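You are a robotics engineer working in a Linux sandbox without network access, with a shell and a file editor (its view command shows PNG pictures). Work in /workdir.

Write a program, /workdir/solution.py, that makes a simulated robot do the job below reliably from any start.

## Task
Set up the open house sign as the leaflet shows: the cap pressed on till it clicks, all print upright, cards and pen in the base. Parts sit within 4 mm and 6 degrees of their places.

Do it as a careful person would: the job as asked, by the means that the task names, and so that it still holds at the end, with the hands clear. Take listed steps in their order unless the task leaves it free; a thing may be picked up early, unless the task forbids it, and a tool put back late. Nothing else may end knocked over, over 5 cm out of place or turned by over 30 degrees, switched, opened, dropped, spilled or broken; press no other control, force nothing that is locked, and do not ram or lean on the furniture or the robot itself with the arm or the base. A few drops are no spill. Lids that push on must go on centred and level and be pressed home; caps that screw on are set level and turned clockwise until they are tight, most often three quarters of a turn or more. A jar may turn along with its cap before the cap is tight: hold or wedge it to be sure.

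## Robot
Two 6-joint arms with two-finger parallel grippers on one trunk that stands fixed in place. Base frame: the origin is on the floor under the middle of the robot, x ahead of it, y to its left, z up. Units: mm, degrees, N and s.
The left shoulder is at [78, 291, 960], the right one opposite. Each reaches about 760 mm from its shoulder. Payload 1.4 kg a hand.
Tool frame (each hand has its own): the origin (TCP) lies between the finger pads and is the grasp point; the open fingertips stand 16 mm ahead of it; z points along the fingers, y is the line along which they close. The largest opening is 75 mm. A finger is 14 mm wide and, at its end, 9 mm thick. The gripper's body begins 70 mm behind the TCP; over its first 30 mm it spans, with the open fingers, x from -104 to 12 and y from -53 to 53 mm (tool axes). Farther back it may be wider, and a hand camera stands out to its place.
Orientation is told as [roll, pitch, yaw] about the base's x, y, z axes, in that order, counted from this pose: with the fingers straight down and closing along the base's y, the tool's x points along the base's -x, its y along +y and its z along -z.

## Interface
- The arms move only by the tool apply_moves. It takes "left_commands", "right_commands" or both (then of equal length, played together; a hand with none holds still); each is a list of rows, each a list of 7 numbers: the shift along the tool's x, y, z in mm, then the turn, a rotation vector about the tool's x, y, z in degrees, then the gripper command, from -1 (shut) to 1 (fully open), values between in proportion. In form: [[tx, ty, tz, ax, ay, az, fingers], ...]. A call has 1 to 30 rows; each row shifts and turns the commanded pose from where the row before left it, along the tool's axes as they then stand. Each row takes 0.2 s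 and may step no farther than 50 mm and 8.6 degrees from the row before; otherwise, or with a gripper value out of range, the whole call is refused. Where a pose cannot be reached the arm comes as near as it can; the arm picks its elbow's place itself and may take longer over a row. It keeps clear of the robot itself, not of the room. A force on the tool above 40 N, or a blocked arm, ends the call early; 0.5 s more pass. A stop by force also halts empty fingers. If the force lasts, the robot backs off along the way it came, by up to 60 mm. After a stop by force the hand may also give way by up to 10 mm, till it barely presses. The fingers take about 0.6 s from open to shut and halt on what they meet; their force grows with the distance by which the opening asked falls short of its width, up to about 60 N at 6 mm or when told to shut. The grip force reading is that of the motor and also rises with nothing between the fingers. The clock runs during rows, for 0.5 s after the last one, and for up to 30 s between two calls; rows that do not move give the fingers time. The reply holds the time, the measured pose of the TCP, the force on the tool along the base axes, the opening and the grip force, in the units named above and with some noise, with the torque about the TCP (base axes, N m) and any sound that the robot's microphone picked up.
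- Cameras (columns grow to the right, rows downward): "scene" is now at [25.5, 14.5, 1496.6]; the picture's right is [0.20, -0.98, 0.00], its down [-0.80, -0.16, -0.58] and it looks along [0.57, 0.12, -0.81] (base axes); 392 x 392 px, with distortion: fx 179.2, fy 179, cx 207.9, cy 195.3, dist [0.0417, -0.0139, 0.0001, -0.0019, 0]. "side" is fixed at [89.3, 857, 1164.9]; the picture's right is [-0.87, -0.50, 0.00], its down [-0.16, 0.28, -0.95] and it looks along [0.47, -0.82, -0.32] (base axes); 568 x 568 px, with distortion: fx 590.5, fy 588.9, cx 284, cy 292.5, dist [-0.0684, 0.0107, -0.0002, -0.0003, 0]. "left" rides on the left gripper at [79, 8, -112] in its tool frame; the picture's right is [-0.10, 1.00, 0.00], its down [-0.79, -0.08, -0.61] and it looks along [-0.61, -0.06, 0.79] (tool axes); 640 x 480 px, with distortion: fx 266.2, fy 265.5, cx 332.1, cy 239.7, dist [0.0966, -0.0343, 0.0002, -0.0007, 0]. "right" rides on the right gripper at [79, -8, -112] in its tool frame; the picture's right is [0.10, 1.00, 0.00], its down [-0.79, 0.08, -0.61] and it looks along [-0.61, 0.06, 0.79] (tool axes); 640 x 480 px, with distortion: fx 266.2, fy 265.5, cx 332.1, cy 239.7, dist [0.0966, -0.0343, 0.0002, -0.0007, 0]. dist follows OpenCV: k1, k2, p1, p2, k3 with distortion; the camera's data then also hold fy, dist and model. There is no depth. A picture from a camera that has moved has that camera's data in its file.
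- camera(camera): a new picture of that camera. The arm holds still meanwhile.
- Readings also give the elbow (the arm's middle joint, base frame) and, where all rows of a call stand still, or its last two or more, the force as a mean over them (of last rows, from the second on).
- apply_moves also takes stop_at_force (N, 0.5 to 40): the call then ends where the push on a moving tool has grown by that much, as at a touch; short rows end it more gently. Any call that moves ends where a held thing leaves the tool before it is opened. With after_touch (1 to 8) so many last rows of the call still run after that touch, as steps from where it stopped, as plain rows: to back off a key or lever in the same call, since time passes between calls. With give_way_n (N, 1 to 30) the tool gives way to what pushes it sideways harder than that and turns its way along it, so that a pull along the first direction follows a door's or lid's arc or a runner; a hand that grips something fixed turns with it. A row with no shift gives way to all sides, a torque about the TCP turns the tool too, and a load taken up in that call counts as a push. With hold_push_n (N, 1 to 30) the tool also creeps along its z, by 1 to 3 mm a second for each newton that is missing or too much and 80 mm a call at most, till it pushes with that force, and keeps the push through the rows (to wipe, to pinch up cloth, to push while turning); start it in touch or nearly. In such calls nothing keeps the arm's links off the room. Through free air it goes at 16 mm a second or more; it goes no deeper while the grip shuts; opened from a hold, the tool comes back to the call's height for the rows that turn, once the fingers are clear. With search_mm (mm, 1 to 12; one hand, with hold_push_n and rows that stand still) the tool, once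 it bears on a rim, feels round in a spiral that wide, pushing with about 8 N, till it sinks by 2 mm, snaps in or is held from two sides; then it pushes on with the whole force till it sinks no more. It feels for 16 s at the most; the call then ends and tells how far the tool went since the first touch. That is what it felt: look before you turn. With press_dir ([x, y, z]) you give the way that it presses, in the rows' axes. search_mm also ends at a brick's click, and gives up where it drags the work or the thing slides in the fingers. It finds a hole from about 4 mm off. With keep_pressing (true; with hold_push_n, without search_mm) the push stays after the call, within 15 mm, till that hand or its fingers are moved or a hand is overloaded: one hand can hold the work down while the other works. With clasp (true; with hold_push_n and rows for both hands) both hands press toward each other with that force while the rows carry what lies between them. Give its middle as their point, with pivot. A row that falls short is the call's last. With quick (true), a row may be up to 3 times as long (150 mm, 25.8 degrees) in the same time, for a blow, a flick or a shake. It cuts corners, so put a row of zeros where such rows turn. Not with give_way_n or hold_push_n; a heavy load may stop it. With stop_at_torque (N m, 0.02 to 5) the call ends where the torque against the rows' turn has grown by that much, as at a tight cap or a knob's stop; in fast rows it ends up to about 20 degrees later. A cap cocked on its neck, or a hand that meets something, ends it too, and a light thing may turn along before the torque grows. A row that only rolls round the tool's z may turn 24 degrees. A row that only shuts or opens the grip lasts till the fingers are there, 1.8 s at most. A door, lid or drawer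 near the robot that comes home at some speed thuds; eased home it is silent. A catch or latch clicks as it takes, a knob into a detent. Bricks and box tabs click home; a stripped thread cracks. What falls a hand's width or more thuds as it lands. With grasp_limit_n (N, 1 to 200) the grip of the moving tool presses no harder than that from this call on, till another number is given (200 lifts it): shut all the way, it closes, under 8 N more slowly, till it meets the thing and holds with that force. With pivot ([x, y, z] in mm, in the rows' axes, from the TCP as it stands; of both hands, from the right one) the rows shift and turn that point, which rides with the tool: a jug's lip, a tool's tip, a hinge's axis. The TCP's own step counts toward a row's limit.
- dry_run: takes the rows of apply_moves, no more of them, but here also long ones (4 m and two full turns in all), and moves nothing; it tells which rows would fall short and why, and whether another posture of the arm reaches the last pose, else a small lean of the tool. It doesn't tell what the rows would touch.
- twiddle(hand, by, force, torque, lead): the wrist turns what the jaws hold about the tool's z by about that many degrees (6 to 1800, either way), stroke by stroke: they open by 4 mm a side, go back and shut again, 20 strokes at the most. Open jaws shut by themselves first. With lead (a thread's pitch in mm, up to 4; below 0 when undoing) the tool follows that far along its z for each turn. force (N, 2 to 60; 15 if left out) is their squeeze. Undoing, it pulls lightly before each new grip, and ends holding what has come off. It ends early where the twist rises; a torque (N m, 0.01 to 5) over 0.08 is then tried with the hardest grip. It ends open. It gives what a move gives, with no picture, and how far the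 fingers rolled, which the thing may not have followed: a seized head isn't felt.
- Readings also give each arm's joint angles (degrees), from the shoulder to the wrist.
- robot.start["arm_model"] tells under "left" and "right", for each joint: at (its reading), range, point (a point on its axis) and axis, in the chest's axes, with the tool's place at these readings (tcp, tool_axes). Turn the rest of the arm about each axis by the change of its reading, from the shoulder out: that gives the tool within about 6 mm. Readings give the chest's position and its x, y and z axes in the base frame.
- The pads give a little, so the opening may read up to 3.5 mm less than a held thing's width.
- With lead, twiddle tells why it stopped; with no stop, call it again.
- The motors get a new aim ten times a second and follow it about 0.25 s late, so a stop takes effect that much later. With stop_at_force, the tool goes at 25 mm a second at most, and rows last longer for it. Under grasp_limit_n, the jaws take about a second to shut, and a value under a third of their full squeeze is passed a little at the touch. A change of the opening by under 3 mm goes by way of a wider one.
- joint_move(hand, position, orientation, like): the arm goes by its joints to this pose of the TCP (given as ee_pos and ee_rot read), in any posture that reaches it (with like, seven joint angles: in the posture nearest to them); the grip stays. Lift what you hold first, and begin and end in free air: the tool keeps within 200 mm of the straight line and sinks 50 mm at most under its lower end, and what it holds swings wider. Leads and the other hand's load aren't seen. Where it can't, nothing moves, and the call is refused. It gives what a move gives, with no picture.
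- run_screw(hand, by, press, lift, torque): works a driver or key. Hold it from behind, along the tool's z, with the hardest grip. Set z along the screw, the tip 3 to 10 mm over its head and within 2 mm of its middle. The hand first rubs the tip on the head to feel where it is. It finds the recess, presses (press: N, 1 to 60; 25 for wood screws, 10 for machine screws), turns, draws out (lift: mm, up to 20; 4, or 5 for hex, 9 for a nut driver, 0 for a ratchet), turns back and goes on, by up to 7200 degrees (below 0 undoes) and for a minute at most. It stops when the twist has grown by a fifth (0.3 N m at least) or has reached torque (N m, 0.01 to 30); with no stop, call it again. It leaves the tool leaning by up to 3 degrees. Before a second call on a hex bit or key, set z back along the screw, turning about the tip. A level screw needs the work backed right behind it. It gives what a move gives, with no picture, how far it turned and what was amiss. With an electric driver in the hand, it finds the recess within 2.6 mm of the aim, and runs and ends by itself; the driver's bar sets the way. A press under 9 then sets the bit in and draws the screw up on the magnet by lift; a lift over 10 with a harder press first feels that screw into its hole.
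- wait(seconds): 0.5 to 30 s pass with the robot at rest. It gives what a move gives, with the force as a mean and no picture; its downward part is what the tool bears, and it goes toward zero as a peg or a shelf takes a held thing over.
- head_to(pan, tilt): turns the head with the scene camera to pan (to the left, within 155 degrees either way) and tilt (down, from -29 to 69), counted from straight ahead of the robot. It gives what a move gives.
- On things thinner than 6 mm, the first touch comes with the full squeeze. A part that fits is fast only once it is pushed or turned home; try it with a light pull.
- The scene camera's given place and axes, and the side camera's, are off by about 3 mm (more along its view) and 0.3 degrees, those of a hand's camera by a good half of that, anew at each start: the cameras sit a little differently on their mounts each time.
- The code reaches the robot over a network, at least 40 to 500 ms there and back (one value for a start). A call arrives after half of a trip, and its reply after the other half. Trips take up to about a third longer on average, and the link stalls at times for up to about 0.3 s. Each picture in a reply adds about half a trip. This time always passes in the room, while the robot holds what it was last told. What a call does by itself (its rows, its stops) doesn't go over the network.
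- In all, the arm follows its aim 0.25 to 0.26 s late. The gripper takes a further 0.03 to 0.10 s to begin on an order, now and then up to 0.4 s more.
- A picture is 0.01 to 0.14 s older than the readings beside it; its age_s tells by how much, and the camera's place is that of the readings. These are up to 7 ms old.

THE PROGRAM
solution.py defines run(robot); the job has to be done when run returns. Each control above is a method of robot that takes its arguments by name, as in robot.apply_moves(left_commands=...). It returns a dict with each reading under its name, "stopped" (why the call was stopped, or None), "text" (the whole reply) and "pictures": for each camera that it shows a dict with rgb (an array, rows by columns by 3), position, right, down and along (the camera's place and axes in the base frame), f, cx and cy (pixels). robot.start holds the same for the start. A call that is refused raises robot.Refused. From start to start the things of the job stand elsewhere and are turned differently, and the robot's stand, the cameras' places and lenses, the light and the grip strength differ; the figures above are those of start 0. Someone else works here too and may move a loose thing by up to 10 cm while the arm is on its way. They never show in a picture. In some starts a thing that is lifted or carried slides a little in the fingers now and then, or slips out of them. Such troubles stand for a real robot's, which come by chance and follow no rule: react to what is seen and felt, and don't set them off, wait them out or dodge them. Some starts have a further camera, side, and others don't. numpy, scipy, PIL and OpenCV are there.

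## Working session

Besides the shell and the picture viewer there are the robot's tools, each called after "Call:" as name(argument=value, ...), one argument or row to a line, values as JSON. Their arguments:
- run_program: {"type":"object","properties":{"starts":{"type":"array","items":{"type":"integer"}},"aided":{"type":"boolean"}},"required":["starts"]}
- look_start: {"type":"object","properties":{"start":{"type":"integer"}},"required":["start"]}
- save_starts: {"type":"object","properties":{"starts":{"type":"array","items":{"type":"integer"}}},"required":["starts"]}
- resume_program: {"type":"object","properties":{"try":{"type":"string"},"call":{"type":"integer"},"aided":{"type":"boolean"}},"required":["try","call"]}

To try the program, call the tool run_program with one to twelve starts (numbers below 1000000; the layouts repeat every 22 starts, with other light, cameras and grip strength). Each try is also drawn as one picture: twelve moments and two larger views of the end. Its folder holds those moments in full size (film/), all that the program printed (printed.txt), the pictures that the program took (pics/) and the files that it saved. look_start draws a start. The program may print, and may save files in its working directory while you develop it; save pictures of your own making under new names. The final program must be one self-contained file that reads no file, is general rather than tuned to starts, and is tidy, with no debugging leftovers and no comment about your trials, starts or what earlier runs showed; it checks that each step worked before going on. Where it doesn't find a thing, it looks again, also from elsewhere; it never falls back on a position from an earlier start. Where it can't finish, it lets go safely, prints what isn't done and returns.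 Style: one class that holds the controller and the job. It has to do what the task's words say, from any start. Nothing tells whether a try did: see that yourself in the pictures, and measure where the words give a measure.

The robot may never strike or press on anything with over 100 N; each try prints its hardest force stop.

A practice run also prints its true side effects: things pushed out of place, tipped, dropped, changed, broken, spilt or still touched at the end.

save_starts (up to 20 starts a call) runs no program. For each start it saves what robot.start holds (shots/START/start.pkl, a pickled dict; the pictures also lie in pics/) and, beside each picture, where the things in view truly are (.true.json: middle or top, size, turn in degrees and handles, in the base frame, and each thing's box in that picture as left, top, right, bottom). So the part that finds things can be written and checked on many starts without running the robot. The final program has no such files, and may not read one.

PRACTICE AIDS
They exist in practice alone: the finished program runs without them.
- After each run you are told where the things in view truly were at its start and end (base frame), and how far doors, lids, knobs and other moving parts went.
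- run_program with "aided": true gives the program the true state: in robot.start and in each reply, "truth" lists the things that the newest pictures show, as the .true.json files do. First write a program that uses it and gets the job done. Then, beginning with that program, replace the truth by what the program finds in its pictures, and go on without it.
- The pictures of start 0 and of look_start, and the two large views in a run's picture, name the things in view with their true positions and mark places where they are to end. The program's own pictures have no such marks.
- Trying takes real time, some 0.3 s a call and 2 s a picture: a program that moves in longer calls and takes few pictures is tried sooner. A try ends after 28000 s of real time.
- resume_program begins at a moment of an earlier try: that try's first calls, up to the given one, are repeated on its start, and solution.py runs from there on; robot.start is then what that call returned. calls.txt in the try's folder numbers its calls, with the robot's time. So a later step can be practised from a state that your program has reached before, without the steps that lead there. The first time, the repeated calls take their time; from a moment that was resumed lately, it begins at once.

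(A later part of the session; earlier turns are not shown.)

View /workdir/runs/019_start1/film.png

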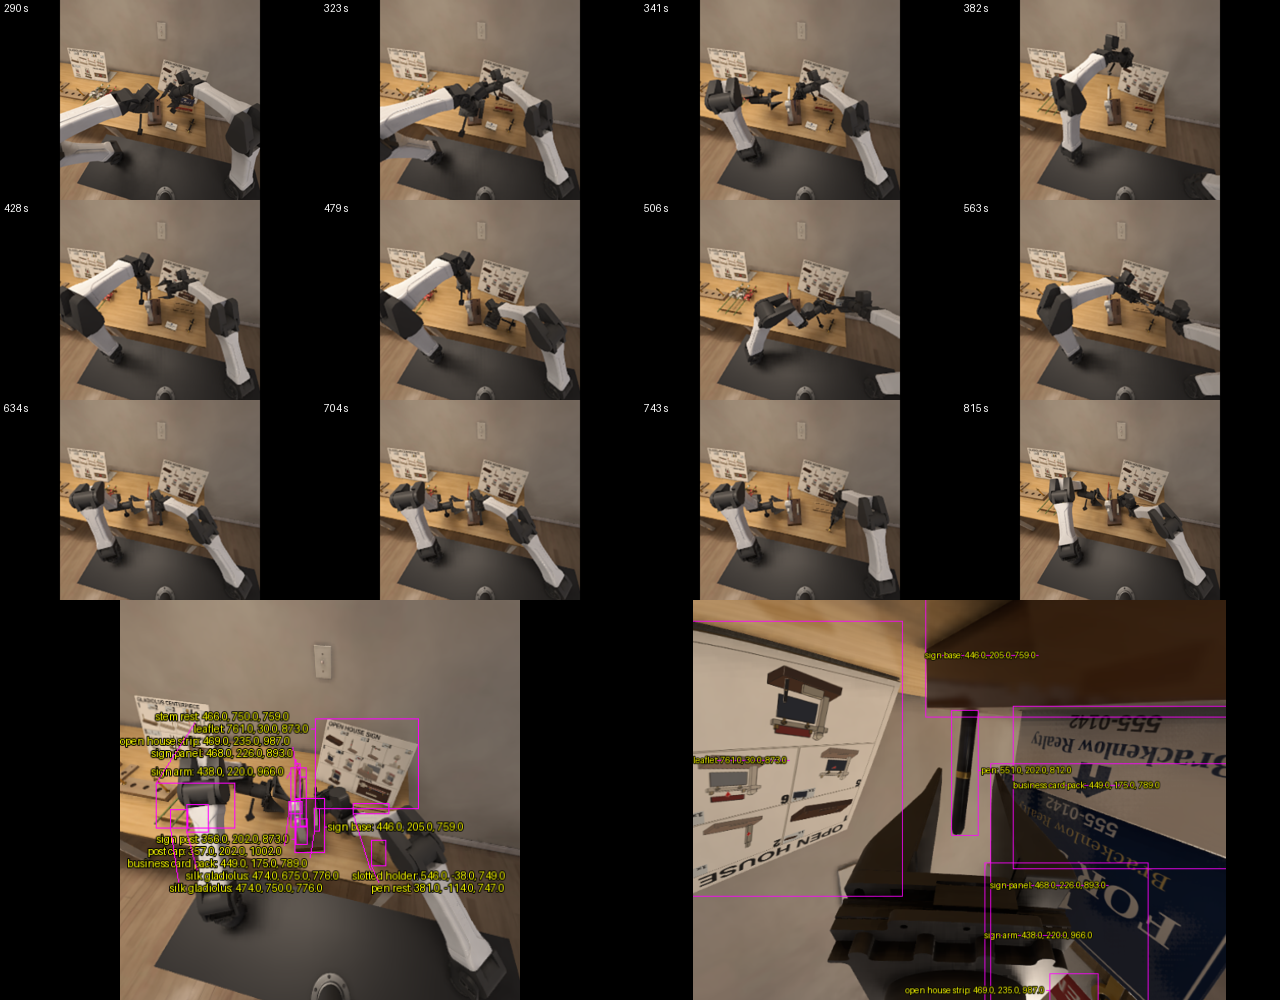

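```bash
cd /workdir; cat src/a_geom.py src/b_shapes.py
```

```text
"""Sets up the open house sign: base, post, arm, cap, panel, strip, cards and pen.

The parts' edges are fitted to the pictures, and one Kalman filter keeps both their poses and
the errors of the arms' readings. Grasps, hand-overs and ways are planned from that estimate.
Units are mm, N and degrees; only rotation vectors and twists are in radians.
"""
import itertools
from types import SimpleNamespace as Record

import cv2
import numpy as np
from scipy.spatial.transform import Rotation

X, Y, Z = np.eye(3)
HANDS = ('left', 'right')
OTHER = {'left': 'right', 'right': 'left'}
TABLE = 740.0


# ---------------------------------------------------------------- rigid motions

def unit(v):
    v = np.asarray(v, float)
    return v / np.maximum(np.linalg.norm(v, axis=-1, keepdims=True), 1e-12)


def skew(v):
    return np.cross(np.eye(3), np.asarray(v, float)[..., None, :])


def shift(offset):
    offset = np.asarray(offset, float)
    pose = np.tile(np.eye(4), offset.shape[:-1] + (1, 1))
    pose[..., :3, 3] = offset
    return pose


def turn(axis, degrees):
    angle = np.radians(degrees)[..., None, None]
    k = skew(axis)
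    pose = shift(np.zeros(angle.shape[:-2] + (3,)))
    pose[..., :3, :3] += np.sin(angle) * k + (1 - np.cos(angle)) * (k @ k)
    return pose


def frame(origin, z, towards_x):
    """The pose at origin with this z axis and its x axis as near to towards_x as may be."""
    z = unit(z)
    y = unit(np.cross(z, towards_x))
    pose = shift(origin + 0 * y)
    pose[..., :3, :3] = np.stack(np.broadcast_arrays(np.cross(y, z), y, z), -1)
    return pose


def inverse(pose):
    back = shift(-np.einsum('...ji,...j->...i', pose[..., :3, :3], pose[..., :3, 3]))
    back[..., :3, :3] = np.swapaxes(pose[..., :3, :3], -1, -2)
    return back


def carry(pose, points):
    """Points of the pose's frame in the outer frame; many poses give many sets of points."""
    moved = np.asarray(points, float) @ np.swapaxes(pose[..., :3, :3], -1, -2)
    return moved + (pose[..., None, :3, 3] if np.ndim(points) > 1 else pose[..., :3, 3])


def motion(twist):
    pose = shift(twist[:3])
    pose[:3, :3] = Rotation.from_rotvec(np.array(twist[3:])).as_matrix()
    return pose


def twist_of(pose):
    return np.r_[pose[:3, 3], Rotation.from_matrix(pose[:3, :3]).as_rotvec()]


def adjoint(pose):
    r = pose[:3, :3]
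    return np.block([[r, skew(pose[:3, 3]) @ r], [0 * r, r]])


def spread(mm, degrees):
    """Standard deviations of a twist."""
    return np.r_[np.broadcast_to(mm, 3), np.radians(np.broadcast_to(degrees, 3))]


def size_of(covariance):
    """The doubt of a twist in mm; its angles count as at the end of 25 mm."""
    return np.sqrt(np.diag(covariance) @ np.repeat((1, 25 ** 2), 3))


def apart(a, b, point=(0, 0, 0)):
    """How far two poses differ: in mm at the point, and in degrees."""
    cosine = (np.einsum('...ij,...ij->...', a[..., :3, :3], b[..., :3, :3]) - 1) / 2
    return (np.linalg.norm(carry(a, point) - carry(b, point), axis=-1),
            np.degrees(np.arccos(np.clip(cosine, -1, 1))))


# ---------------------------------------------------------------- the arms

SIDE = {'left': -1, 'right': 1}
SHOULDER = {hand: np.array([60., -300. * side, 960.]) for hand, side in SIDE.items()}
LINKS = np.array([[0, 0, 0], [20, 0, 0], [0, 0, 264], [-60, 0, 245], [0, 0, 74], [0, 0, 0.]])
TCP = np.array([44, 0, 166.3])
LIMITS = np.array([[-148, 173], [-88, 118], [2, 175], [-88, 88], [2, 178], [-118, 118.]])
STIFFNESS = np.array([80, 80, 80, 10, 10, 10.])           # N m per radian
FRICTION = np.array([[.4, .33, .3, 1.1, .97, .85], [0, .135, .14, .2, 0, 0]])   # degrees of lag: plain, per N m
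JERK = np.array([.12, .27, .35, .28, .15, .17])           # degrees by which a sticking joint misses its aim
FINGERS_DOWN = np.diag([-1., 1., -1.])
FINGERTIP = 16.
OPEN = 75.


def chain(hand, q):
    """The tool's pose, and a point and the axis of each joint, for joint angles q."""
    side = SIDE[hand]
    pose = shift(SHOULDER[hand])
    points, axes = [], []
    for j, axis in enumerate((Z * side, Y, Y, Y, X * side, Z * side)):
        pose = pose @ shift(LINKS[j]) @ turn(axis, q[..., j] - (90 if j == 4 else 0))
        points.append(pose[..., :3, 3])
        axes.append(pose[..., :3, :3] @ axis)
    return pose @ shift(TCP), np.stack(points, -2), np.stack(axes, -2)


def jacobian(hand, q, point):
    """Speed of a point that rides with the tool, and the tool's spin, per radian of each joint."""
    _, points, axes = chain(hand, q)
    return np.vstack([np.cross(axes, point - points).T, axes.T])


def solve_joints(hand, pose):
    """Joint angles for poses of the tool, and the mm that the elbow could still stretch."""
    mirror = np.array([1, SIDE[hand], 1])
    x, z = pose[..., :3, 0] * mirror, pose[..., :3, 2] * mirror
    wrist = (pose[..., :3, 3] - SHOULDER[hand]) * mirror - TCP[2] * z - TCP[0] * x
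    pan = np.arctan2(wrist[..., 1], wrist[..., 0])
    c, s = np.cos(pan), np.sin(pan)
    (z_out, z_side), (x_out, x_side) = [(v[..., 0] * c + v[..., 1] * s, v[..., 1] * c - v[..., 0] * s)
                                        for v in (z, x)]
    pitch = np.arctan2(-z[..., 2], z_out)
    swing = -np.arcsin(np.clip(z_side, -1, 1))
    c, s = np.cos(pitch), np.sin(pitch)
    roll = np.arctan2((x_out * c - x[..., 2] * s) * np.sin(swing) + x_side * np.cos(swing),
                      -x_out * s - x[..., 2] * c)
    out = np.hypot(wrist[..., 0], wrist[..., 1]) - LINKS[1, 0] - LINKS[4, 2] * c
    up = wrist[..., 2] + LINKS[4, 2] * s
    upper, fore, span = LINKS[2, 2], np.linalg.norm(LINKS[3]), np.hypot(out, up)
    bend = np.arccos(np.clip((span ** 2 - upper ** 2 - fore ** 2) / (2 * upper * fore), -1, 1))
    lift = np.arctan2(out, up) - np.arctan2(fore * np.sin(bend), upper + fore * np.cos(bend))
    elbow = bend + np.arctan2(-LINKS[3, 0], LINKS[3, 2])
    q = np.stack([pan, lift, elbow, pitch + np.pi / 2 - lift - elbow, swing + np.pi / 2, roll], -1)
    return np.degrees(q), upper + fore - span


def gravity_torque(points, axes, tool):
    """The arm's own weight about each joint, N m."""
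    masses = ((1, 1.2, points[..., 1:3, :].mean(-2)), (2, 1., points[..., 2:4, :].mean(-2)),
              (4, .5, points[..., 4, :]), (5, .9, carry(tool, (-44, 0, -100))))
    return sum((np.arange(6) <= last) * (np.cross(centre[..., None, :] - points, -Z) * axes).sum(-1) * kg * 9.81e-3
               for last, kg, centre in masses)


# ---------------------------------------------------------------- shapes
# A part's frame has x to the right, y to the back and z up, as it stands in the finished sign.

# Log brightness, log red/green and log green/blue beside the table's: means, then spreads.
COLOURS = {'white': ((.40, -.17, -.28), (.50, .08, .09)), 'brown': ((-.65, .11, -.05), (.33, .09, .14)),
           'hole': ((-1.5, .17, 0), (.45, .25, .3)), 'gold': ((-.4, .10, .45), (.55, .15, .22)),
           'black': ((-1.5, -.08, -.2), (.45, .15, .2)), 'navy': ((-1., -.33, -.72), (.55, .2, .22)),
           'red': ((-.65, .75, -.05), (.55, .28, .22))}
HUES = list(COLOURS)


def quad(x0, x1, y0, y1, z):
    return np.array([[x0, y0, z], [x1, y0, z], [x1, y1, z], [x0, y1, z]], float)


def square(width, z, x=0, y=0):
    return quad(x - width / 2, x + width / 2, y - width / 2, y + width / 2, z)


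def circle(centre, radius, u, v):
    angles = np.arange(12) * np.pi / 6
    return centre + radius * 1.023 * (np.outer(np.cos(angles), u) + np.outer(np.sin(angles), v))


def edge(a, b, face=0 * Z, other_face=0 * Z, radii=(0, 0), outline=False):
    """A row: the ends, the normals of the faces beside it, a rod's radii, whether only an outline shows."""
    return np.r_[a, b, face, other_face, radii, outline]


def dots(points, colour, face, other_face=None):
    """Rows: a place and its colour. With two faces, a place beside their edge that lacks the colour."""
    rest = np.r_[face, face if other_face is None else other_face, HUES.index(colour), other_face is None]
    return [np.r_[point, rest] for point in points]


def piece(edges=(), solids=(), boxes=(), marks=()):
    return Record(edges=list(edges), solids=list(solids), boxes=list(boxes), dots=list(marks))


def prism(low, high, colour=None, draw='bottom top sides', outline=False):
    """The convex solid between two quads."""
    corners = np.vstack([low, high])
    faces = [low, high] + [np.array([low[i - 1], low[i], high[i], high[i - 1]]) for i in range(4)]
    normals = [unit(np.cross(f[2] - f[0], f[3] - f[1])) for f in faces]
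    normals = [n * np.sign(n @ (f.mean(0) - corners.mean(0))) for n, f in zip(normals, faces)]
    made = piece(solids=[[np.r_[n, n @ f[0]] for n, f in zip(normals, faces)]],
                 boxes=[[corners.min(0), corners.max(0)]])

    def fractions(a, b):
        count = min(int(np.linalg.norm(b - a) / 22) + 1, 6)
        return (np.arange(count)[:, None] + .5) / count

    for i in range(4):
        for kind, a, b, m, n in (('bottom', low[i - 1], low[i], 0, 2 + i), ('top', high[i - 1], high[i], 1, 2 + i),
                                 ('sides', low[i], high[i], 2 + i, 2 + (i + 1) % 4)):
            if kind in draw:
                made.edges.append(edge(a, b, normals[m], normals[n], outline=outline))
            if colour and (kind in draw or not draw):
                beside = a + (b - a) * fractions(a, b) + 4 * (normals[m] + normals[n])
                made.dots += dots(beside, colour, normals[m], normals[n])
    for f, n in zip(faces, normals):
        if colour and min(np.linalg.norm(f[1] - f[0]), np.linalg.norm(f[2] - f[1])) > 8:
            made.dots += dots([(f[0] * (1 - s) + f[1] * s) * (1 - t) + (f[3] * (1 - s) + f[2] * s) * t
                               for s in fractions(f[0], f[1]) for t in fractions(f[1], f[2])], colour, n)
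    return made


def block(x0, x1, y0, y1, z0, z1, *args, **kwargs):
    return prism(quad(x0, x1, y0, y1, z0), quad(x0, x1, y0, y1, z1), *args, **kwargs)


def rim(corners):
    return piece(edge(a, b, Z, Z) for a, b in zip(corners, np.roll(corners, 1, 0)))


def rod(points, *radii):
    radii = np.broadcast_to(radii, 2)
    return piece(edge(a, b, radii=radii * s) for a, b in zip(points, points[1:]) for s in (1, -1))


def paint(colour, face, *points):
    return piece(marks=dots(points, colour, face))


def shape(*pieces, boxes=None):
    """Edges and coloured dots for the cameras, solids that hide things, boxes and balls that collide."""
    made = Record(**{key: np.array([row for p in pieces for row in getattr(p, key)], float)
                     for key in ('edges', 'solids', 'boxes', 'dots')})
    if boxes is not None:
        made.boxes = np.array(boxes, float)
    made.dots = made.dots.reshape(-1, 11)
    depth = (np.einsum('sfk,nk->nsf', made.solids[..., :3], made.dots[:, :3]) - made.solids[..., 3]).max(2)
    made.dots = made.dots[np.where(made.dots[:, 10] > 0, depth.min(1) > -.5, depth.min(1) > 3)]
    low, high = made.boxes[:, 0].min(0), made.boxes[:, 1].max(0)
    made.centre = (low + high) / 2
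    made.corners = np.array([c for box in made.boxes for c in itertools.product(*box.T)])
    made.points = np.unique([p for a, b in made.boxes for p in itertools.product(
        *[np.linspace(s, t, int((t - s) / 40) + 2) for s, t in zip(a, b)])], axis=0)
    return made


SOCKET = np.array([-90, 22, 38.])
SLOT = np.array([-5, -30, 38.])
PEN_HOLE = np.array([100, -30, 38.])
RINGS = np.array([[-50, 0, 127.], [50, 0, 127.]])
PEGS = np.array([[[x, -7, 12], [x, -27, 17.5]] for x in (65, 165)])

SHAPES = {
    'base': shape(block(-125, 125, -55, 55, 0, 38, 'brown'), rim(square(26.8, 38, *SOCKET[:2])),
                  rim(quad(-50.75, 40.75, -38.8, -21.2, 38)), rim(circle(PEN_HOLE, 6.9, X, Y)),
                  paint('hole', Z, *square(10, 38, *SOCKET[:2]), PEN_HOLE, *(SLOT + np.outer(range(-36, 37, 12), X))),
                  boxes=[[(-125, -21, 0), (125, 55, 38)], [(-125, -55, 0), (125, -39, 38)],
                         [(-125, -55, 0), (-51, 55, 38)], [(41, -55, 0), (125, 55, 38)]]),
    'leaflet': shape(block(-210, 210, 0, 3, 0, 304, None, outline=True),
                     paint('white', -Y, *[(x, 0, z) for x in (-200, -150, -60, -20) for z in range(15, 100, 20)],
                           *[(x, 0, z) for x in (-203, 203) for z in range(20, 300, 30)]),
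                     paint('brown', -Y, *[(x, 0, z) for x in (45, 70, 150, 175) for z in (22, 34, 72)]),
                     piece(marks=dots([(x, 0, -14) for x in range(-200, 201, 25)]
                                      + [(x, 0, z) for x in (-220, 220) for z in range(20, 300, 30)], 'white', -Y, Y))),
    'panel': shape(block(-80, 80, -1.5, 1.5, 0, 104.5, 'navy', outline=True),
                   *[rod(circle(ring, 8.3, X, Z)[np.arange(-2, 9)], 2.5) for ring in RINGS],
                   *[rod([ring - 21 * Z, ring - 12 * Z], 4) for ring in RINGS],
                   paint('gold', -Y, *[ring + offset for ring in RINGS for offset in (8.4 * X, -8.4 * X, -14 * Z)]),
                   boxes=[[(-80, -2.5, 0), (80, 2.5, 105)]] + [[r + (-11, -2.5, -22), r + (11, 2.5, 11)] for r in RINGS]),
    'strip': shape(block(-75, 75, -2, 2, 0, 42, 'red', outline=True)),
    'arm': shape(prism(square(32, 0), square(32, 35), 'white'), rim(square(19, 35)),
                 block(-40, -15, -7, 7, 0, 23.7, 'white'), block(15, 205, -7, 7, 0, 23.7, 'white'),
                 *[block(x, x + 13, -5.5, 5.5, 24, 46, 'gold', '') for x in (36.5, 181)],
                 *[rod(peg, 2.9) for peg in PEGS],
                 piece(boxes=[[peg.min(0) - (3, 0, 3), peg.max(0) + (3, 0, 3)] for peg in PEGS])),
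    'post': shape(prism(square(22.5, 0), square(25.9, 2), None, 'bottom'), prism(square(25.9, 2), square(25.9, 200), 'white'),
                  prism(square(17.9, 199), square(17.9, 253), 'white', 'top sides'),
                  prism(square(17.9, 253), square(15, 255), None, 'top')),
    'cards': shape(block(-44.5, 44.5, -8, 8, 0, 51, 'white'), paint('navy', -Y, (0, -8, 41), (-2, -8, 40), (2, -8, 40))),
    'pen': shape(rod([Z, 17 * Z], 1, 5.75), rod([17 * Z, 129 * Z], 5.75), rod([131 * Z, 133.5 * Z], 4.9, 2.2),
                 piece(edge(np.array([0, 0, z]) + 5.6 * v - 2.5 * u, np.array([0, 0, z]) + 5.6 * v + 2.5 * u, v, v)
                       for z in (17, 79, 84) for u, v in ((X, Y), (X, -Y), (Y, X), (Y, -X))),
                 prism(square(9, 19), square(9, 132), 'black', ''), prism(square(2, 0), square(9, 19), None, ''),
                 paint('gold', -Y, (0, -3, 9), (0, -4, 12), (0, -4.5, 15))),
    'cap': shape(prism(square(32, 0), square(32, 19), 'white', 'bottom sides'), prism(square(35.7, 18.8), square(35.7, 20.3)),
                 prism(square(35.7, 20.3), square(13, 36), 'white', 'top sides')),
    'holder': shape(block(-90, 90, -45, 45, 0, 18, None, '')),
    'pen rest': shape(block(-24, 24, -43, -34, 0, 15, None, ''), block(-24, 24, 35, 45, 0, 15, None, ''),
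                      block(-5, 5, -45, 45, 0, 6, None, '')),
}


def hand_solids(width):
    """What the gripper hides from a camera, in the tool's frame."""
    pieces = [block(-110, 16, -58, 58, -200, -66)]
    for s in (-1, 1):
        def section(x0, x1, thick, z):
            return quad(x0, x1, *sorted((s * (width / 2 - 1.2), s * (width / 2 + thick))), z)
        pieces += [prism(section(-110, 12, 34, -68), section(-38, 9, 18, -14)),
                   prism(section(-38, 9, 18, -15), section(-7, 8, 7, 18))]
    return np.array([p.solids[0] for p in pieces])


# Balls (x, z, radius) that fill one finger, and balls (x, y, z, radius) for the rest of the hand.
FINGER_BALLS = np.array([[-2, 12.5, 3.5], [2, 12.5, 3.5], [1, 5, 4.5], [-8, 5, 4.5], [0, -5, 6], [-14, -5, 6],
                         [-2, -17, 8], [-28, -18, 8], [-5, -32, 11], [-27, -33, 11], [-48, -34, 10],
                         [-8, -48, 14], [-40, -50, 14], [-70, -52, 14], [-93, -58, 13]])
HAND_BALLS = np.array([[x, y, -76, 20] for x in (-86, -46, -6) for y in (-35, 0, 35)]
                      + [[-44, 0, z, 36] for z in (-105, -135)] + [[79, 0, -112, 22], [45, 0, -112, 10], [15, 0, -112, 10]])


def hand_balls(width):
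    x, z, radius = FINGER_BALLS.T
    return np.vstack([np.c_[x, s * (width / 2 + radius), z, radius] for s in (-1, 1)] + [HAND_BALLS])


def arm_balls(points):
    """Centres and radii of balls along the upper arm, the forearm and the wrist."""
    shares = ((1, .6), (2, 0), (2, .25), (2, .5), (2, .75), (3, 0), (4, 0))
    centres = [points[..., j, :] * (1 - t) + points[..., j + 1, :] * t for j, t in shares]
    return np.stack(centres, -2), np.array([50, 55, 50, 45, 45, 52, 55.])


def box_distance(points, boxes):
    """Signed distance of points from the nearest of the boxes."""
    nearest = np.inf
    for low, high in boxes:
        out = np.maximum(low - points, points - high)
        deepest = np.maximum(np.maximum(out[..., 0], out[..., 1]), out[..., 2])
        out = np.maximum(out, 0)
        nearest = np.minimum(nearest, np.sqrt(np.einsum('...k,...k->...', out, out)) + np.minimum(deepest, 0))
    return nearest
```

```bash
cd /workdir; cat src/c_vision.py src/d_job.py
```

```text
# ---------------------------------------------------------------- pictures

GOOD_FIT = .58     # the share of a thing's edges that must show in a picture


def project(picture, lens, points):
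    """Pixels of points for a camera at the pose lens."""
    local = (points - lens[:3, 3]) @ lens[:3, :3]
    depth = np.maximum(local[..., 2], 1)
    x, y = local[..., 0] / depth, local[..., 1] / depth
    k1, k2, p1, p2 = picture['dist'][:4]
    r2 = np.minimum(x * x + y * y, 2.6)
    gain = 1 + r2 * (k1 + k2 * r2)
    return np.stack([picture['f'] * (x * gain + 2 * p1 * x * y + p2 * (r2 + 2 * x * x)) + picture['cx'],
                     picture['fy'] * (y * gain + 2 * p2 * x * y + p1 * (r2 + 2 * y * y)) + picture['cy']], -1)


def sight_lines(picture, lens, pixels):
    matrix = np.array([[picture['f'], 0, picture['cx']], [0, picture['fy'], picture['cy']], [0, 0, 1]])
    flat = cv2.undistortPoints(np.array(pixels, float).reshape(-1, 1, 2), matrix, np.array(picture['dist']))[:, 0]
    return unit(np.c_[flat, np.ones(len(flat))] @ lens[:3, :3].T)


def inside_picture(picture, pixels, border=4):
    rows, columns = picture['rgb'].shape[:2]
    return (pixels > border).all(-1) & (pixels < (columns - 1 - border, rows - 1 - border)).all(-1)


def placed(solids, pose):
    normals = solids[..., :3] @ pose[:3, :3].T
    return np.concatenate([normals, (solids[..., 3] + normals @ pose[:3, 3])[..., None]], -1)


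def hidden(eye, points, solids):
    """Whether one of the convex solids lies between the eye and each point."""
    blocked = np.zeros(len(points), bool)
    for planes in solids:
        slope = planes[:, :3] @ (points - eye).T
        at = (planes[:, 3] - .4 - planes[:, :3] @ eye)[:, None] / np.where(abs(slope) < 1e-9, 1e-9, slope)
        blocked |= np.where(slope < 0, at, 0).max(0).clip(0) < np.where(slope < 0, 1, at).min(0).clip(max=1)
    return blocked


def develop(picture):
    """Adds linear light, log colours and, for eight directions, the distance to the nearest edge."""
    rgb = picture['rgb'].astype(np.float32)
    picture['light'] = cv2.GaussianBlur((rgb / 255) ** 2.2, (0, 0), .6)
    soft = cv2.GaussianBlur(rgb, (0, 0), .7)
    red, green, blue = cv2.split(np.log(soft + 8))
    picture['colour'] = np.dstack([(red + green + blue) / 3, red - green, green - blue])
    red, green, blue = cv2.split(np.log(soft + 25))
    tones = np.dstack([(red + green + blue) / 3, red - blue, (red + blue) / 2 - green])
    gx, gy = cv2.Sobel(tones, -1, 1, 0) / 8, cv2.Sobel(tones, -1, 0, 1) / 8
    xx, yy, xy = (gx * gx).sum(2), (gy * gy).sum(2), (gx * gy).sum(2)
    angle = np.arctan2(2 * xy, xx - yy) / 2
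    size = 1000 * np.sqrt((xx + yy + np.hypot(xx - yy, 2 * xy)) / 2)
    edges = cv2.Canny((size * np.cos(angle)).astype(np.int16), (size * np.sin(angle)).astype(np.int16),
                      22, 40, L2gradient=True) > 0
    picture['distance'] = np.stack([
        cv2.distanceTransform(np.uint8(~(edges & (abs(np.sin(angle - k * np.pi / 8)) < .36))), cv2.DIST_L2, 3)
        for k in range(8)])
    return picture


def edge_samples(picture, lens, model, pose, solids):
    """Points on the model's visible edges: pixel, normal, edge number and pixels per twist of the pose."""
    eye = carry(inverse(pose), lens[:3, 3])
    a, b, radii = model.edges[:, :3], model.edges[:, 3:6], model.edges[:, 12:14]
    side = unit(np.cross(b - a, a - eye))
    a, b = a + side * radii[:, :1], b + side * radii[:, 1:]
    counts = np.linalg.norm(np.cross(b - a, unit(a + b - 2 * eye)), axis=1) / np.linalg.norm((a + b) / 2 - eye, axis=1)
    counts = np.clip(np.round(counts * picture['f'] / 4.5), 0, 24).astype(int)
    which = np.repeat(np.arange(len(a)), counts)
    share = (np.arange(len(which)) - (counts.cumsum() - counts)[which] + .7) / (counts[which] + .4)
    local, along = a[which] + (b - a)[which] * share[:, None], unit(b - a)[which]
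    rows, view = model.edges[which], unit(eye - local)
    one, two = (rows[:, 6:9] * view).sum(1), (rows[:, 9:12] * view).sum(1)
    shown = np.where(rows[:, 14] > 0, one * two < 0, (np.maximum(one, two) > .08) | (rows[:, 12] != 0))
    seen_from = inverse(pose) @ lens
    pixels = project(picture, seen_from, local)
    shown &= inside_picture(picture, pixels) & ((local - eye) @ seen_from[:3, 2] > 30)
    shown[shown] = ~hidden(lens[:3, 3], carry(pose, local[shown]), np.vstack([solids, placed(model.solids, pose)]))
    local, along, pixels = local[shown], along[shown], pixels[shown]
    slope = np.stack([(project(picture, seen_from, local + .1 * axis) - pixels) / .1 for axis in (X, Y, Z)], -1)
    tangent = unit(np.einsum('nik,nk->ni', slope, along))
    return Record(pixels=pixels, normal=np.c_[-tangent[:, 1], tangent[:, 0]], which=which[shown],
                  slope=np.concatenate([slope, np.cross(local[:, None], slope)], -1))


def trust(samples):
    """The weight of each sample's offset; the errors along one edge are partly the same."""
    return 1 / (.3 ** 2 + .17 ** 2 * np.bincount(samples.which, minlength=1)[samples.which])


def swarm(picture, samples, root, rng):
    """The twist, within the prior whose covariance is root root', that lays the samples on edges."""
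    rows, columns = picture['rgb'].shape[:2]
    some = rng.permutation(len(samples.pixels))[:200]
    kind = np.round(np.arctan2(*samples.normal[some].T[::-1]) / (np.pi / 8)).astype(int) % 8
    weight = np.bincount(samples.which)[samples.which[some]] ** -.5
    slope = (samples.slope[some] @ root).reshape(-1, 6)
    stiffness = slope.T @ slope / len(slope)
    width = np.sqrt(np.trace(stiffness))
    tries = np.vstack([np.zeros(6), rng.normal(size=(3000 if width > 4 else 600, 6))])
    for blur in np.geomspace(max(width / 3, 1.8), 1.3, 6 if width > 4 else 3):
        at = np.rint(samples.pixels[some] + (tries @ slope.T).reshape(len(tries), -1, 2)).astype(int)
        gap = picture['distance'][kind, at[..., 1].clip(0, rows - 1), at[..., 0].clip(0, columns - 1)]
        score = 1 / (1 + (gap / blur) ** 2) @ weight / weight.sum() - .005 * (tries ** 2).sum(1)
        best = tries[np.argsort(-score)[:25]]
        scatter = np.linalg.cholesky(np.linalg.inv(stiffness * (2 / blur) ** 2 + 4 * np.eye(6)))
        tries = np.vstack([best, best[rng.integers(0, 25, 800)] + rng.normal(size=(800, 6)) @ scatter.T])
    return root @ best[0]


def edge_offsets(picture, samples, reach):
    """For each sample, how far along its normal the picture has an edge, and how clear that is."""
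    steps = np.arange(-reach - 1, reach + 1.01, .5)
    across = samples.pixels[:, None] + samples.normal[:, None] * steps[:, None]
    tangent = samples.normal[:, None, ::-1] * (1, -1)
    profile = np.mean([cv2.remap(picture['light'], np.float32(across + tangent * s), None, cv2.INTER_CUBIC,
                                 borderMode=cv2.BORDER_REPLICATE) for s in (-1.4, 0, 1.4)], 0)
    change = profile[:, 2:] - profile[:, :-2]
    change = np.linalg.norm(change - .4 * change.mean(2, keepdims=True), axis=2)
    change /= 2.2 * (profile.mean((1, 2))[:, None] + .006)
    before, here, after, steps = change[:, :-2], change[:, 1:-1], change[:, 2:], steps[2:-2]
    merit = ((here >= before) & (here > after) & (here > .015)) * here / (here + .05) * np.exp(-1.2 * (steps / reach) ** 2)
    best = np.arange(len(merit)), merit.argmax(1)
    before, here, after = before[best], here[best], after[best]
    return (steps[best[1]] + .25 * (before - after) / np.minimum(before - 2 * here + after, -1e-9),
            (merit[best] > 0) * here / (here + .03))


def align(picture, lens, model, start, prior, solids, rng):
    """Fits the model's edges near the pose start; None if too little of it is in view."""
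    pose, root, firmness = start, np.linalg.cholesky(prior), np.linalg.inv(prior)
    for share in (1, .3):
        samples = edge_samples(picture, lens, model, pose, solids)
        if len(samples.pixels) < 14:
            return None
        if share * np.sqrt(((samples.slope @ root) ** 2).sum(2).mean()) > 1:
            pose = pose @ motion(swarm(picture, samples, root * share, rng))
    for reach in (3, 2, 1.5, 1.5):
        samples = edge_samples(picture, lens, model, pose, solids)
        if len(samples.pixels) < 14:
            return None
        offsets, clarity = edge_offsets(picture, samples, reach)
        slope = np.einsum('ni,nik->nk', samples.normal, samples.slope)
        mates = np.bincount(samples.which)[samples.which]
        so_far, step = twist_of(inverse(start) @ pose), np.zeros(6)
        for scale in (reach / 2, reach / 3, reach / 3):
            weight = clarity * trust(samples) / (1 + ((offsets - slope @ step) / scale) ** 2) ** 2
            information = slope.T * weight @ slope
            step = np.linalg.solve(information + firmness, slope.T @ (weight * offsets) - firmness @ so_far)
        pose = pose @ motion(step)
    matched = (clarity > 0) & (abs(offsets - slope @ step) < .7)
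    return Record(pose=pose, information=information, evidence=(information + firmness) @ (so_far + step),
                  quality=np.average(matched, weights=mates ** -.5), count=len(mates))


def colour_maps(picture, table_colour):
    """For each of the parts' colours, how well each pixel fits it, from 0 to 1."""
    relative = picture['colour'] - np.float32(table_colour)
    return np.stack([1 / (1 + ((((relative - np.float32(mean)) / np.float32(width)) ** 2).sum(2) / 4) ** 3)
                     for mean, width in COLOURS.values()])


def colour_score(picture, lens, maps, known, model, poses):
    """Up to 1 for poses whose dots have their colours and whose surroundings do not."""
    marks = model.dots
    eyes = carry(inverse(poses), lens[:3, 3])
    view = unit(eyes - model.centre)
    one, two = view @ marks[:, 3:6].T, view @ marks[:, 6:9].T
    inner = marks[:, 10] > 0
    counts = np.where(inner, one > .15, one * two < 0)
    pixels = np.rint(project(picture, lens, carry(poses, marks[:, :3]))).astype(int)
    usable = inside_picture(picture, pixels, 0)
    pixels *= usable[..., None]
    usable &= ~known[pixels[..., 1], pixels[..., 0]]
    value = maps[marks[:, 9].astype(int), pixels[..., 1], pixels[..., 0]]
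    value = np.where(usable, value, np.where(inner, .4, .15)) * counts
    mean = [value[:, kind].sum(1) / np.maximum(counts[:, kind].sum(1), 1) for kind in (inner, ~inner)]
    return mean[0] - mean[1]


def likely_poses(picture, lens, maps, known, model, rest, rng):
    """The best few places on the table, by colour, for a model that lies in the pose rest."""
    height = carry(rest, model.centre)[2]
    centred = shift(-carry(rest, model.centre) * (1, 1, 0)) @ rest
    hue = np.bincount(model.dots[:, 9].astype(int)).argmax()
    pixels = np.argwhere(((maps[hue] > .6) & ~known)[::2, ::2])[:, ::-1] * 2
    if not len(pixels):
        return []
    lines = sight_lines(picture, lens, pixels)
    spots = lens[:3, 3] + lines * ((TABLE + height - lens[2, 3]) / np.minimum(lines[:, 2:], -.05))
    spots = spots[(spots[:, 0] > 180) & (spots[:, 0] < 860) & (abs(spots[:, 1]) < 800), :2]
    if not len(spots):
        return []
    size = np.linalg.norm(np.ptp(model.corners, axis=0))
    spots = np.unique(np.round(spots / 7), axis=0) * 7
    tries = np.c_[spots[rng.integers(0, len(spots), 5000)] + rng.normal(size=(5000, 2)) * 4, rng.uniform(0, 360, 5000)]
    for step in (12, 7, 4, 2.5, 1.5, 0):
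        poses = shift(np.c_[tries[:, :2], np.full(len(tries), TABLE)]) @ turn(Z, tries[:, 2]) @ centred
        scores = colour_score(picture, lens, maps, known, model, poses)
        best, free = [], np.ones(len(tries), bool)
        while free.any() and len(best) < (12 if step > 3 else 5):
            best.append(np.flatnonzero(free)[scores[free].argmax()])
            gap = tries - tries[best[-1]]
            free &= (np.hypot(gap[:, 0], gap[:, 1]) > size / 5) | (np.cos(np.radians(gap[:, 2])) < .85)
        seeds = np.vstack([tries[best], tries[best[:3]] + (0, 0, 180)])
        noise = rng.normal(size=(80, len(seeds), 3)) * step * (1, 1, 130 / size)
        tries = np.vstack([seeds, *(seeds + noise)])
    return [(scores[i], poses[i]) for i in best]


# ---------------------------------------------------------------- how the parts lie, are held and are joined

def lying(name, attitude, height=0.):
    """The pose over the table's origin of a part that rests in this attitude."""
    return shift(Z * (height - carry(attitude, SHAPES[name].corners)[:, 2].min())) @ attitude


def level(name, pose, rest):
    """The rest, turned and shifted over the table to come nearest to the pose."""
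    r = (pose @ inverse(rest))[:3, :3]
    flat = turn(Z, np.degrees(np.arctan2(r[1, 0] - r[0, 1], r[0, 0] + r[1, 1]))) @ rest
    return shift((carry(pose, SHAPES[name].centre) - carry(flat, SHAPES[name].centre)) * (1, 1, 0)) @ flat


UPRIGHT = np.eye(4)
ON_BACK = turn(X, -90)
AS_LAID_OUT = {'base': UPRIGHT, 'leaflet': turn(X, -30), 'panel': shift(6 * Z), 'strip': shift(6 * Z), 'arm': UPRIGHT,
               'post': lying('post', ON_BACK), 'cards': lying('cards', ON_BACK), 'pen': shift(16 * Z) @ ON_BACK,
               'cap': UPRIGHT}
RESTS = {name: [pose] for name, pose in AS_LAID_OUT.items()}
STANDS = {'panel': ('holder', shift((0, -28, -6))), 'strip': ('holder', shift((0, 28, -6))),
          'pen': ('pen rest', shift((0, 16, 67)) @ inverse(ON_BACK))}


def pinches(across, width, spots, towards, tilts, past, room=12., cost=0., leans=(0,)):
    """Grasps that close along across; the fingers point towards, tilted, and end past each spot."""
    rows = []
    for spot, tilt, flip, lean in itertools.product(np.array(spots, float), tilts, (1, -1), leans):
        z = carry(turn(across, tilt), towards)
        grip = frame(spot + z * (past - FINGERTIP), z, np.cross(across * flip, z))
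        leaning = shift(spot) @ turn(X, lean) @ shift(-spot) @ grip
        rows.append((grip, leaning, width, min(width + 2 * room, OPEN), cost + abs(lean) / 12))
    return rows


def grasp_table(name, *groups):
    grip, reach, width, opening, cost = map(np.array, zip(*itertools.chain(*groups)))
    centres, radii = placed_balls(grip, opening)
    free = (box_distance(centres, SHAPES[name].boxes) - radii).min(1) > -.5
    return Record(grip=grip[free], reach=reach[free], width=width[free], opening=opening[free], cost=cost[free])


def placed_balls(tools, width):
    """Centres and radii of the hand's balls for poses of the tool and openings."""
    shut = hand_balls(0)
    sideways = np.multiply.outer(width, (hand_balls(1) - shut)[:, 1])
    return carry(tools, shut[:, :3]) + sideways[..., None] * tools[..., None, :3, 1], shut[:, 3]


ALL_ROUND = range(0, 360, 15)
GRASPS = {
    'base': grasp_table('base', pinches(Y, 16.2, [(-5, -46.9, 38)], -Z, range(-45, 46, 15), 10, room=4)),
    'post': grasp_table('post', *[pinches(across, 26, [(0, 0, z)], np.cross(across, Z), tilts, 9, cost=abs(z - 115) / 90)
                                  for across in (X, Y) for z in (85, 115, 145)
                                  for tilts in [[t + back for t in range(-40, 41, 10) for back in (0, 180)]]]),
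    'arm': grasp_table('arm', pinches(Y, 32, [(0, 0, 20)], -Z, range(-70, 71, 10), 13),
                       pinches(Y, 14, [(100, 0, 13)], -Z, range(-60, 61, 15), 9, cost=1.)),
    'cap': grasp_table('cap', *[pinches(across, 36, [(0, 0, 19)], -Z, range(-60, 61, 10), 13) for across in (X, Y)]),
    'panel': grasp_table('panel', pinches(X, 22, RINGS, Y, range(-50, 1, 10), 5, room=9)),
    'strip': grasp_table('strip', *[pinches(Y, 4, [(x, 0, 34)], -Z, range(-75, 76, 15), 9, room=8, cost=abs(x) / 150,
                                            leans=(0, 6, 12)) for x in (-45, 0, 45)]),
    'cards': grasp_table('cards', pinches(Z, 51, [(x, 0, 25.5) for x in (-28, 28)], Y, range(-30, 31, 15), 4.5),
                         pinches(Y, 16, [(x, 0, 39) for x in (-25, 0, 25)], -Z, range(-60, 61, 15), 9, room=8)),
    'pen': grasp_table('pen', pinches(X, 11.5, [(0, 0, z) for z in (65, 85)], Y, range(-40, 41, 10), 7),
                       *[pinches(carry(turn(Z, roll), X), 11.5, [(0, 0, z)], carry(turn(Z, roll), Y), range(-60, 61, 30), 7, cost=1.)
                         for roll in (90., 180., 270.) for z in (50, 110)]),
}


def join(on, seat, depth, tolerance, mouth=0 * Z, turns=(0,), out=Z, short=0., lean=0., push=8., play=.6):
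    """How a part joins another: its mouth comes in against out, and it is let go short of its seat and leaning."""
    out = unit(out)
    return Record(on=on, seat=shift(seat), let_go=shift(seat + short * out) @ turn(X, lean), depth=depth - short,
                  tolerance=tolerance, mouth=mouth, turns=turn(Z, np.array(turns, float)), out=out, push=push, play=play)


JOINS = {
    'post': join('base', SOCKET - 33 * Z, 33, spread((1.3, 1.3, 3), 2), turns=range(0, 360, 90)),
    'arm': join('post', 200 * Z, 55, spread((1.1, 1.1, 3), 2)),
    'cap': join('post', 239 * Z, 16, spread((1.1, 1.1, 3), 2), turns=range(0, 360, 90), push=20, play=.05),
    'panel': join('arm', np.array([115, -11, 13.1]) - RINGS.mean(0), 21, spread((1.4, 3, 1.4), (6, 1.3, 2)), RINGS.mean(0),
                  out=PEGS[0, 1] - PEGS[0, 0], short=5, push=0, play=(3, .3, .5)),
    'strip': join('arm', np.array([115, 0, 24.]), 22, spread((1.1, .9, 3), (3, 1.5, .8)), push=4),
    'cards': join('base', SLOT - 13 * Z, 13, spread((1, 1, 3), (3, 2, 1.1)), short=7, lean=10, push=4),
    'pen': join('base', PEN_HOLE - 30 * Z, 30, spread((2, 2, 3), (2, 2, 20)), turns=range(0, 360, 20), short=4, push=4),
}


def lineage(name):
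    """The part and all that bear it."""
    return [name] + (lineage(JOINS[name].on) if name in JOINS else [])


WEIGHT = {'base': 6., 'post': .8, 'arm': .5, 'cap': .15, 'panel': .6, 'strip': .2, 'cards': .5, 'pen': .2}
SURROUNDINGS = np.array([[(-300, -380, 0), (130, 380, 950)], [(880, -2000, 0), (2000, 2000, 2000)]], float)
PARKED = np.array([-45, 0, 90, 70, 90, 0.])
```

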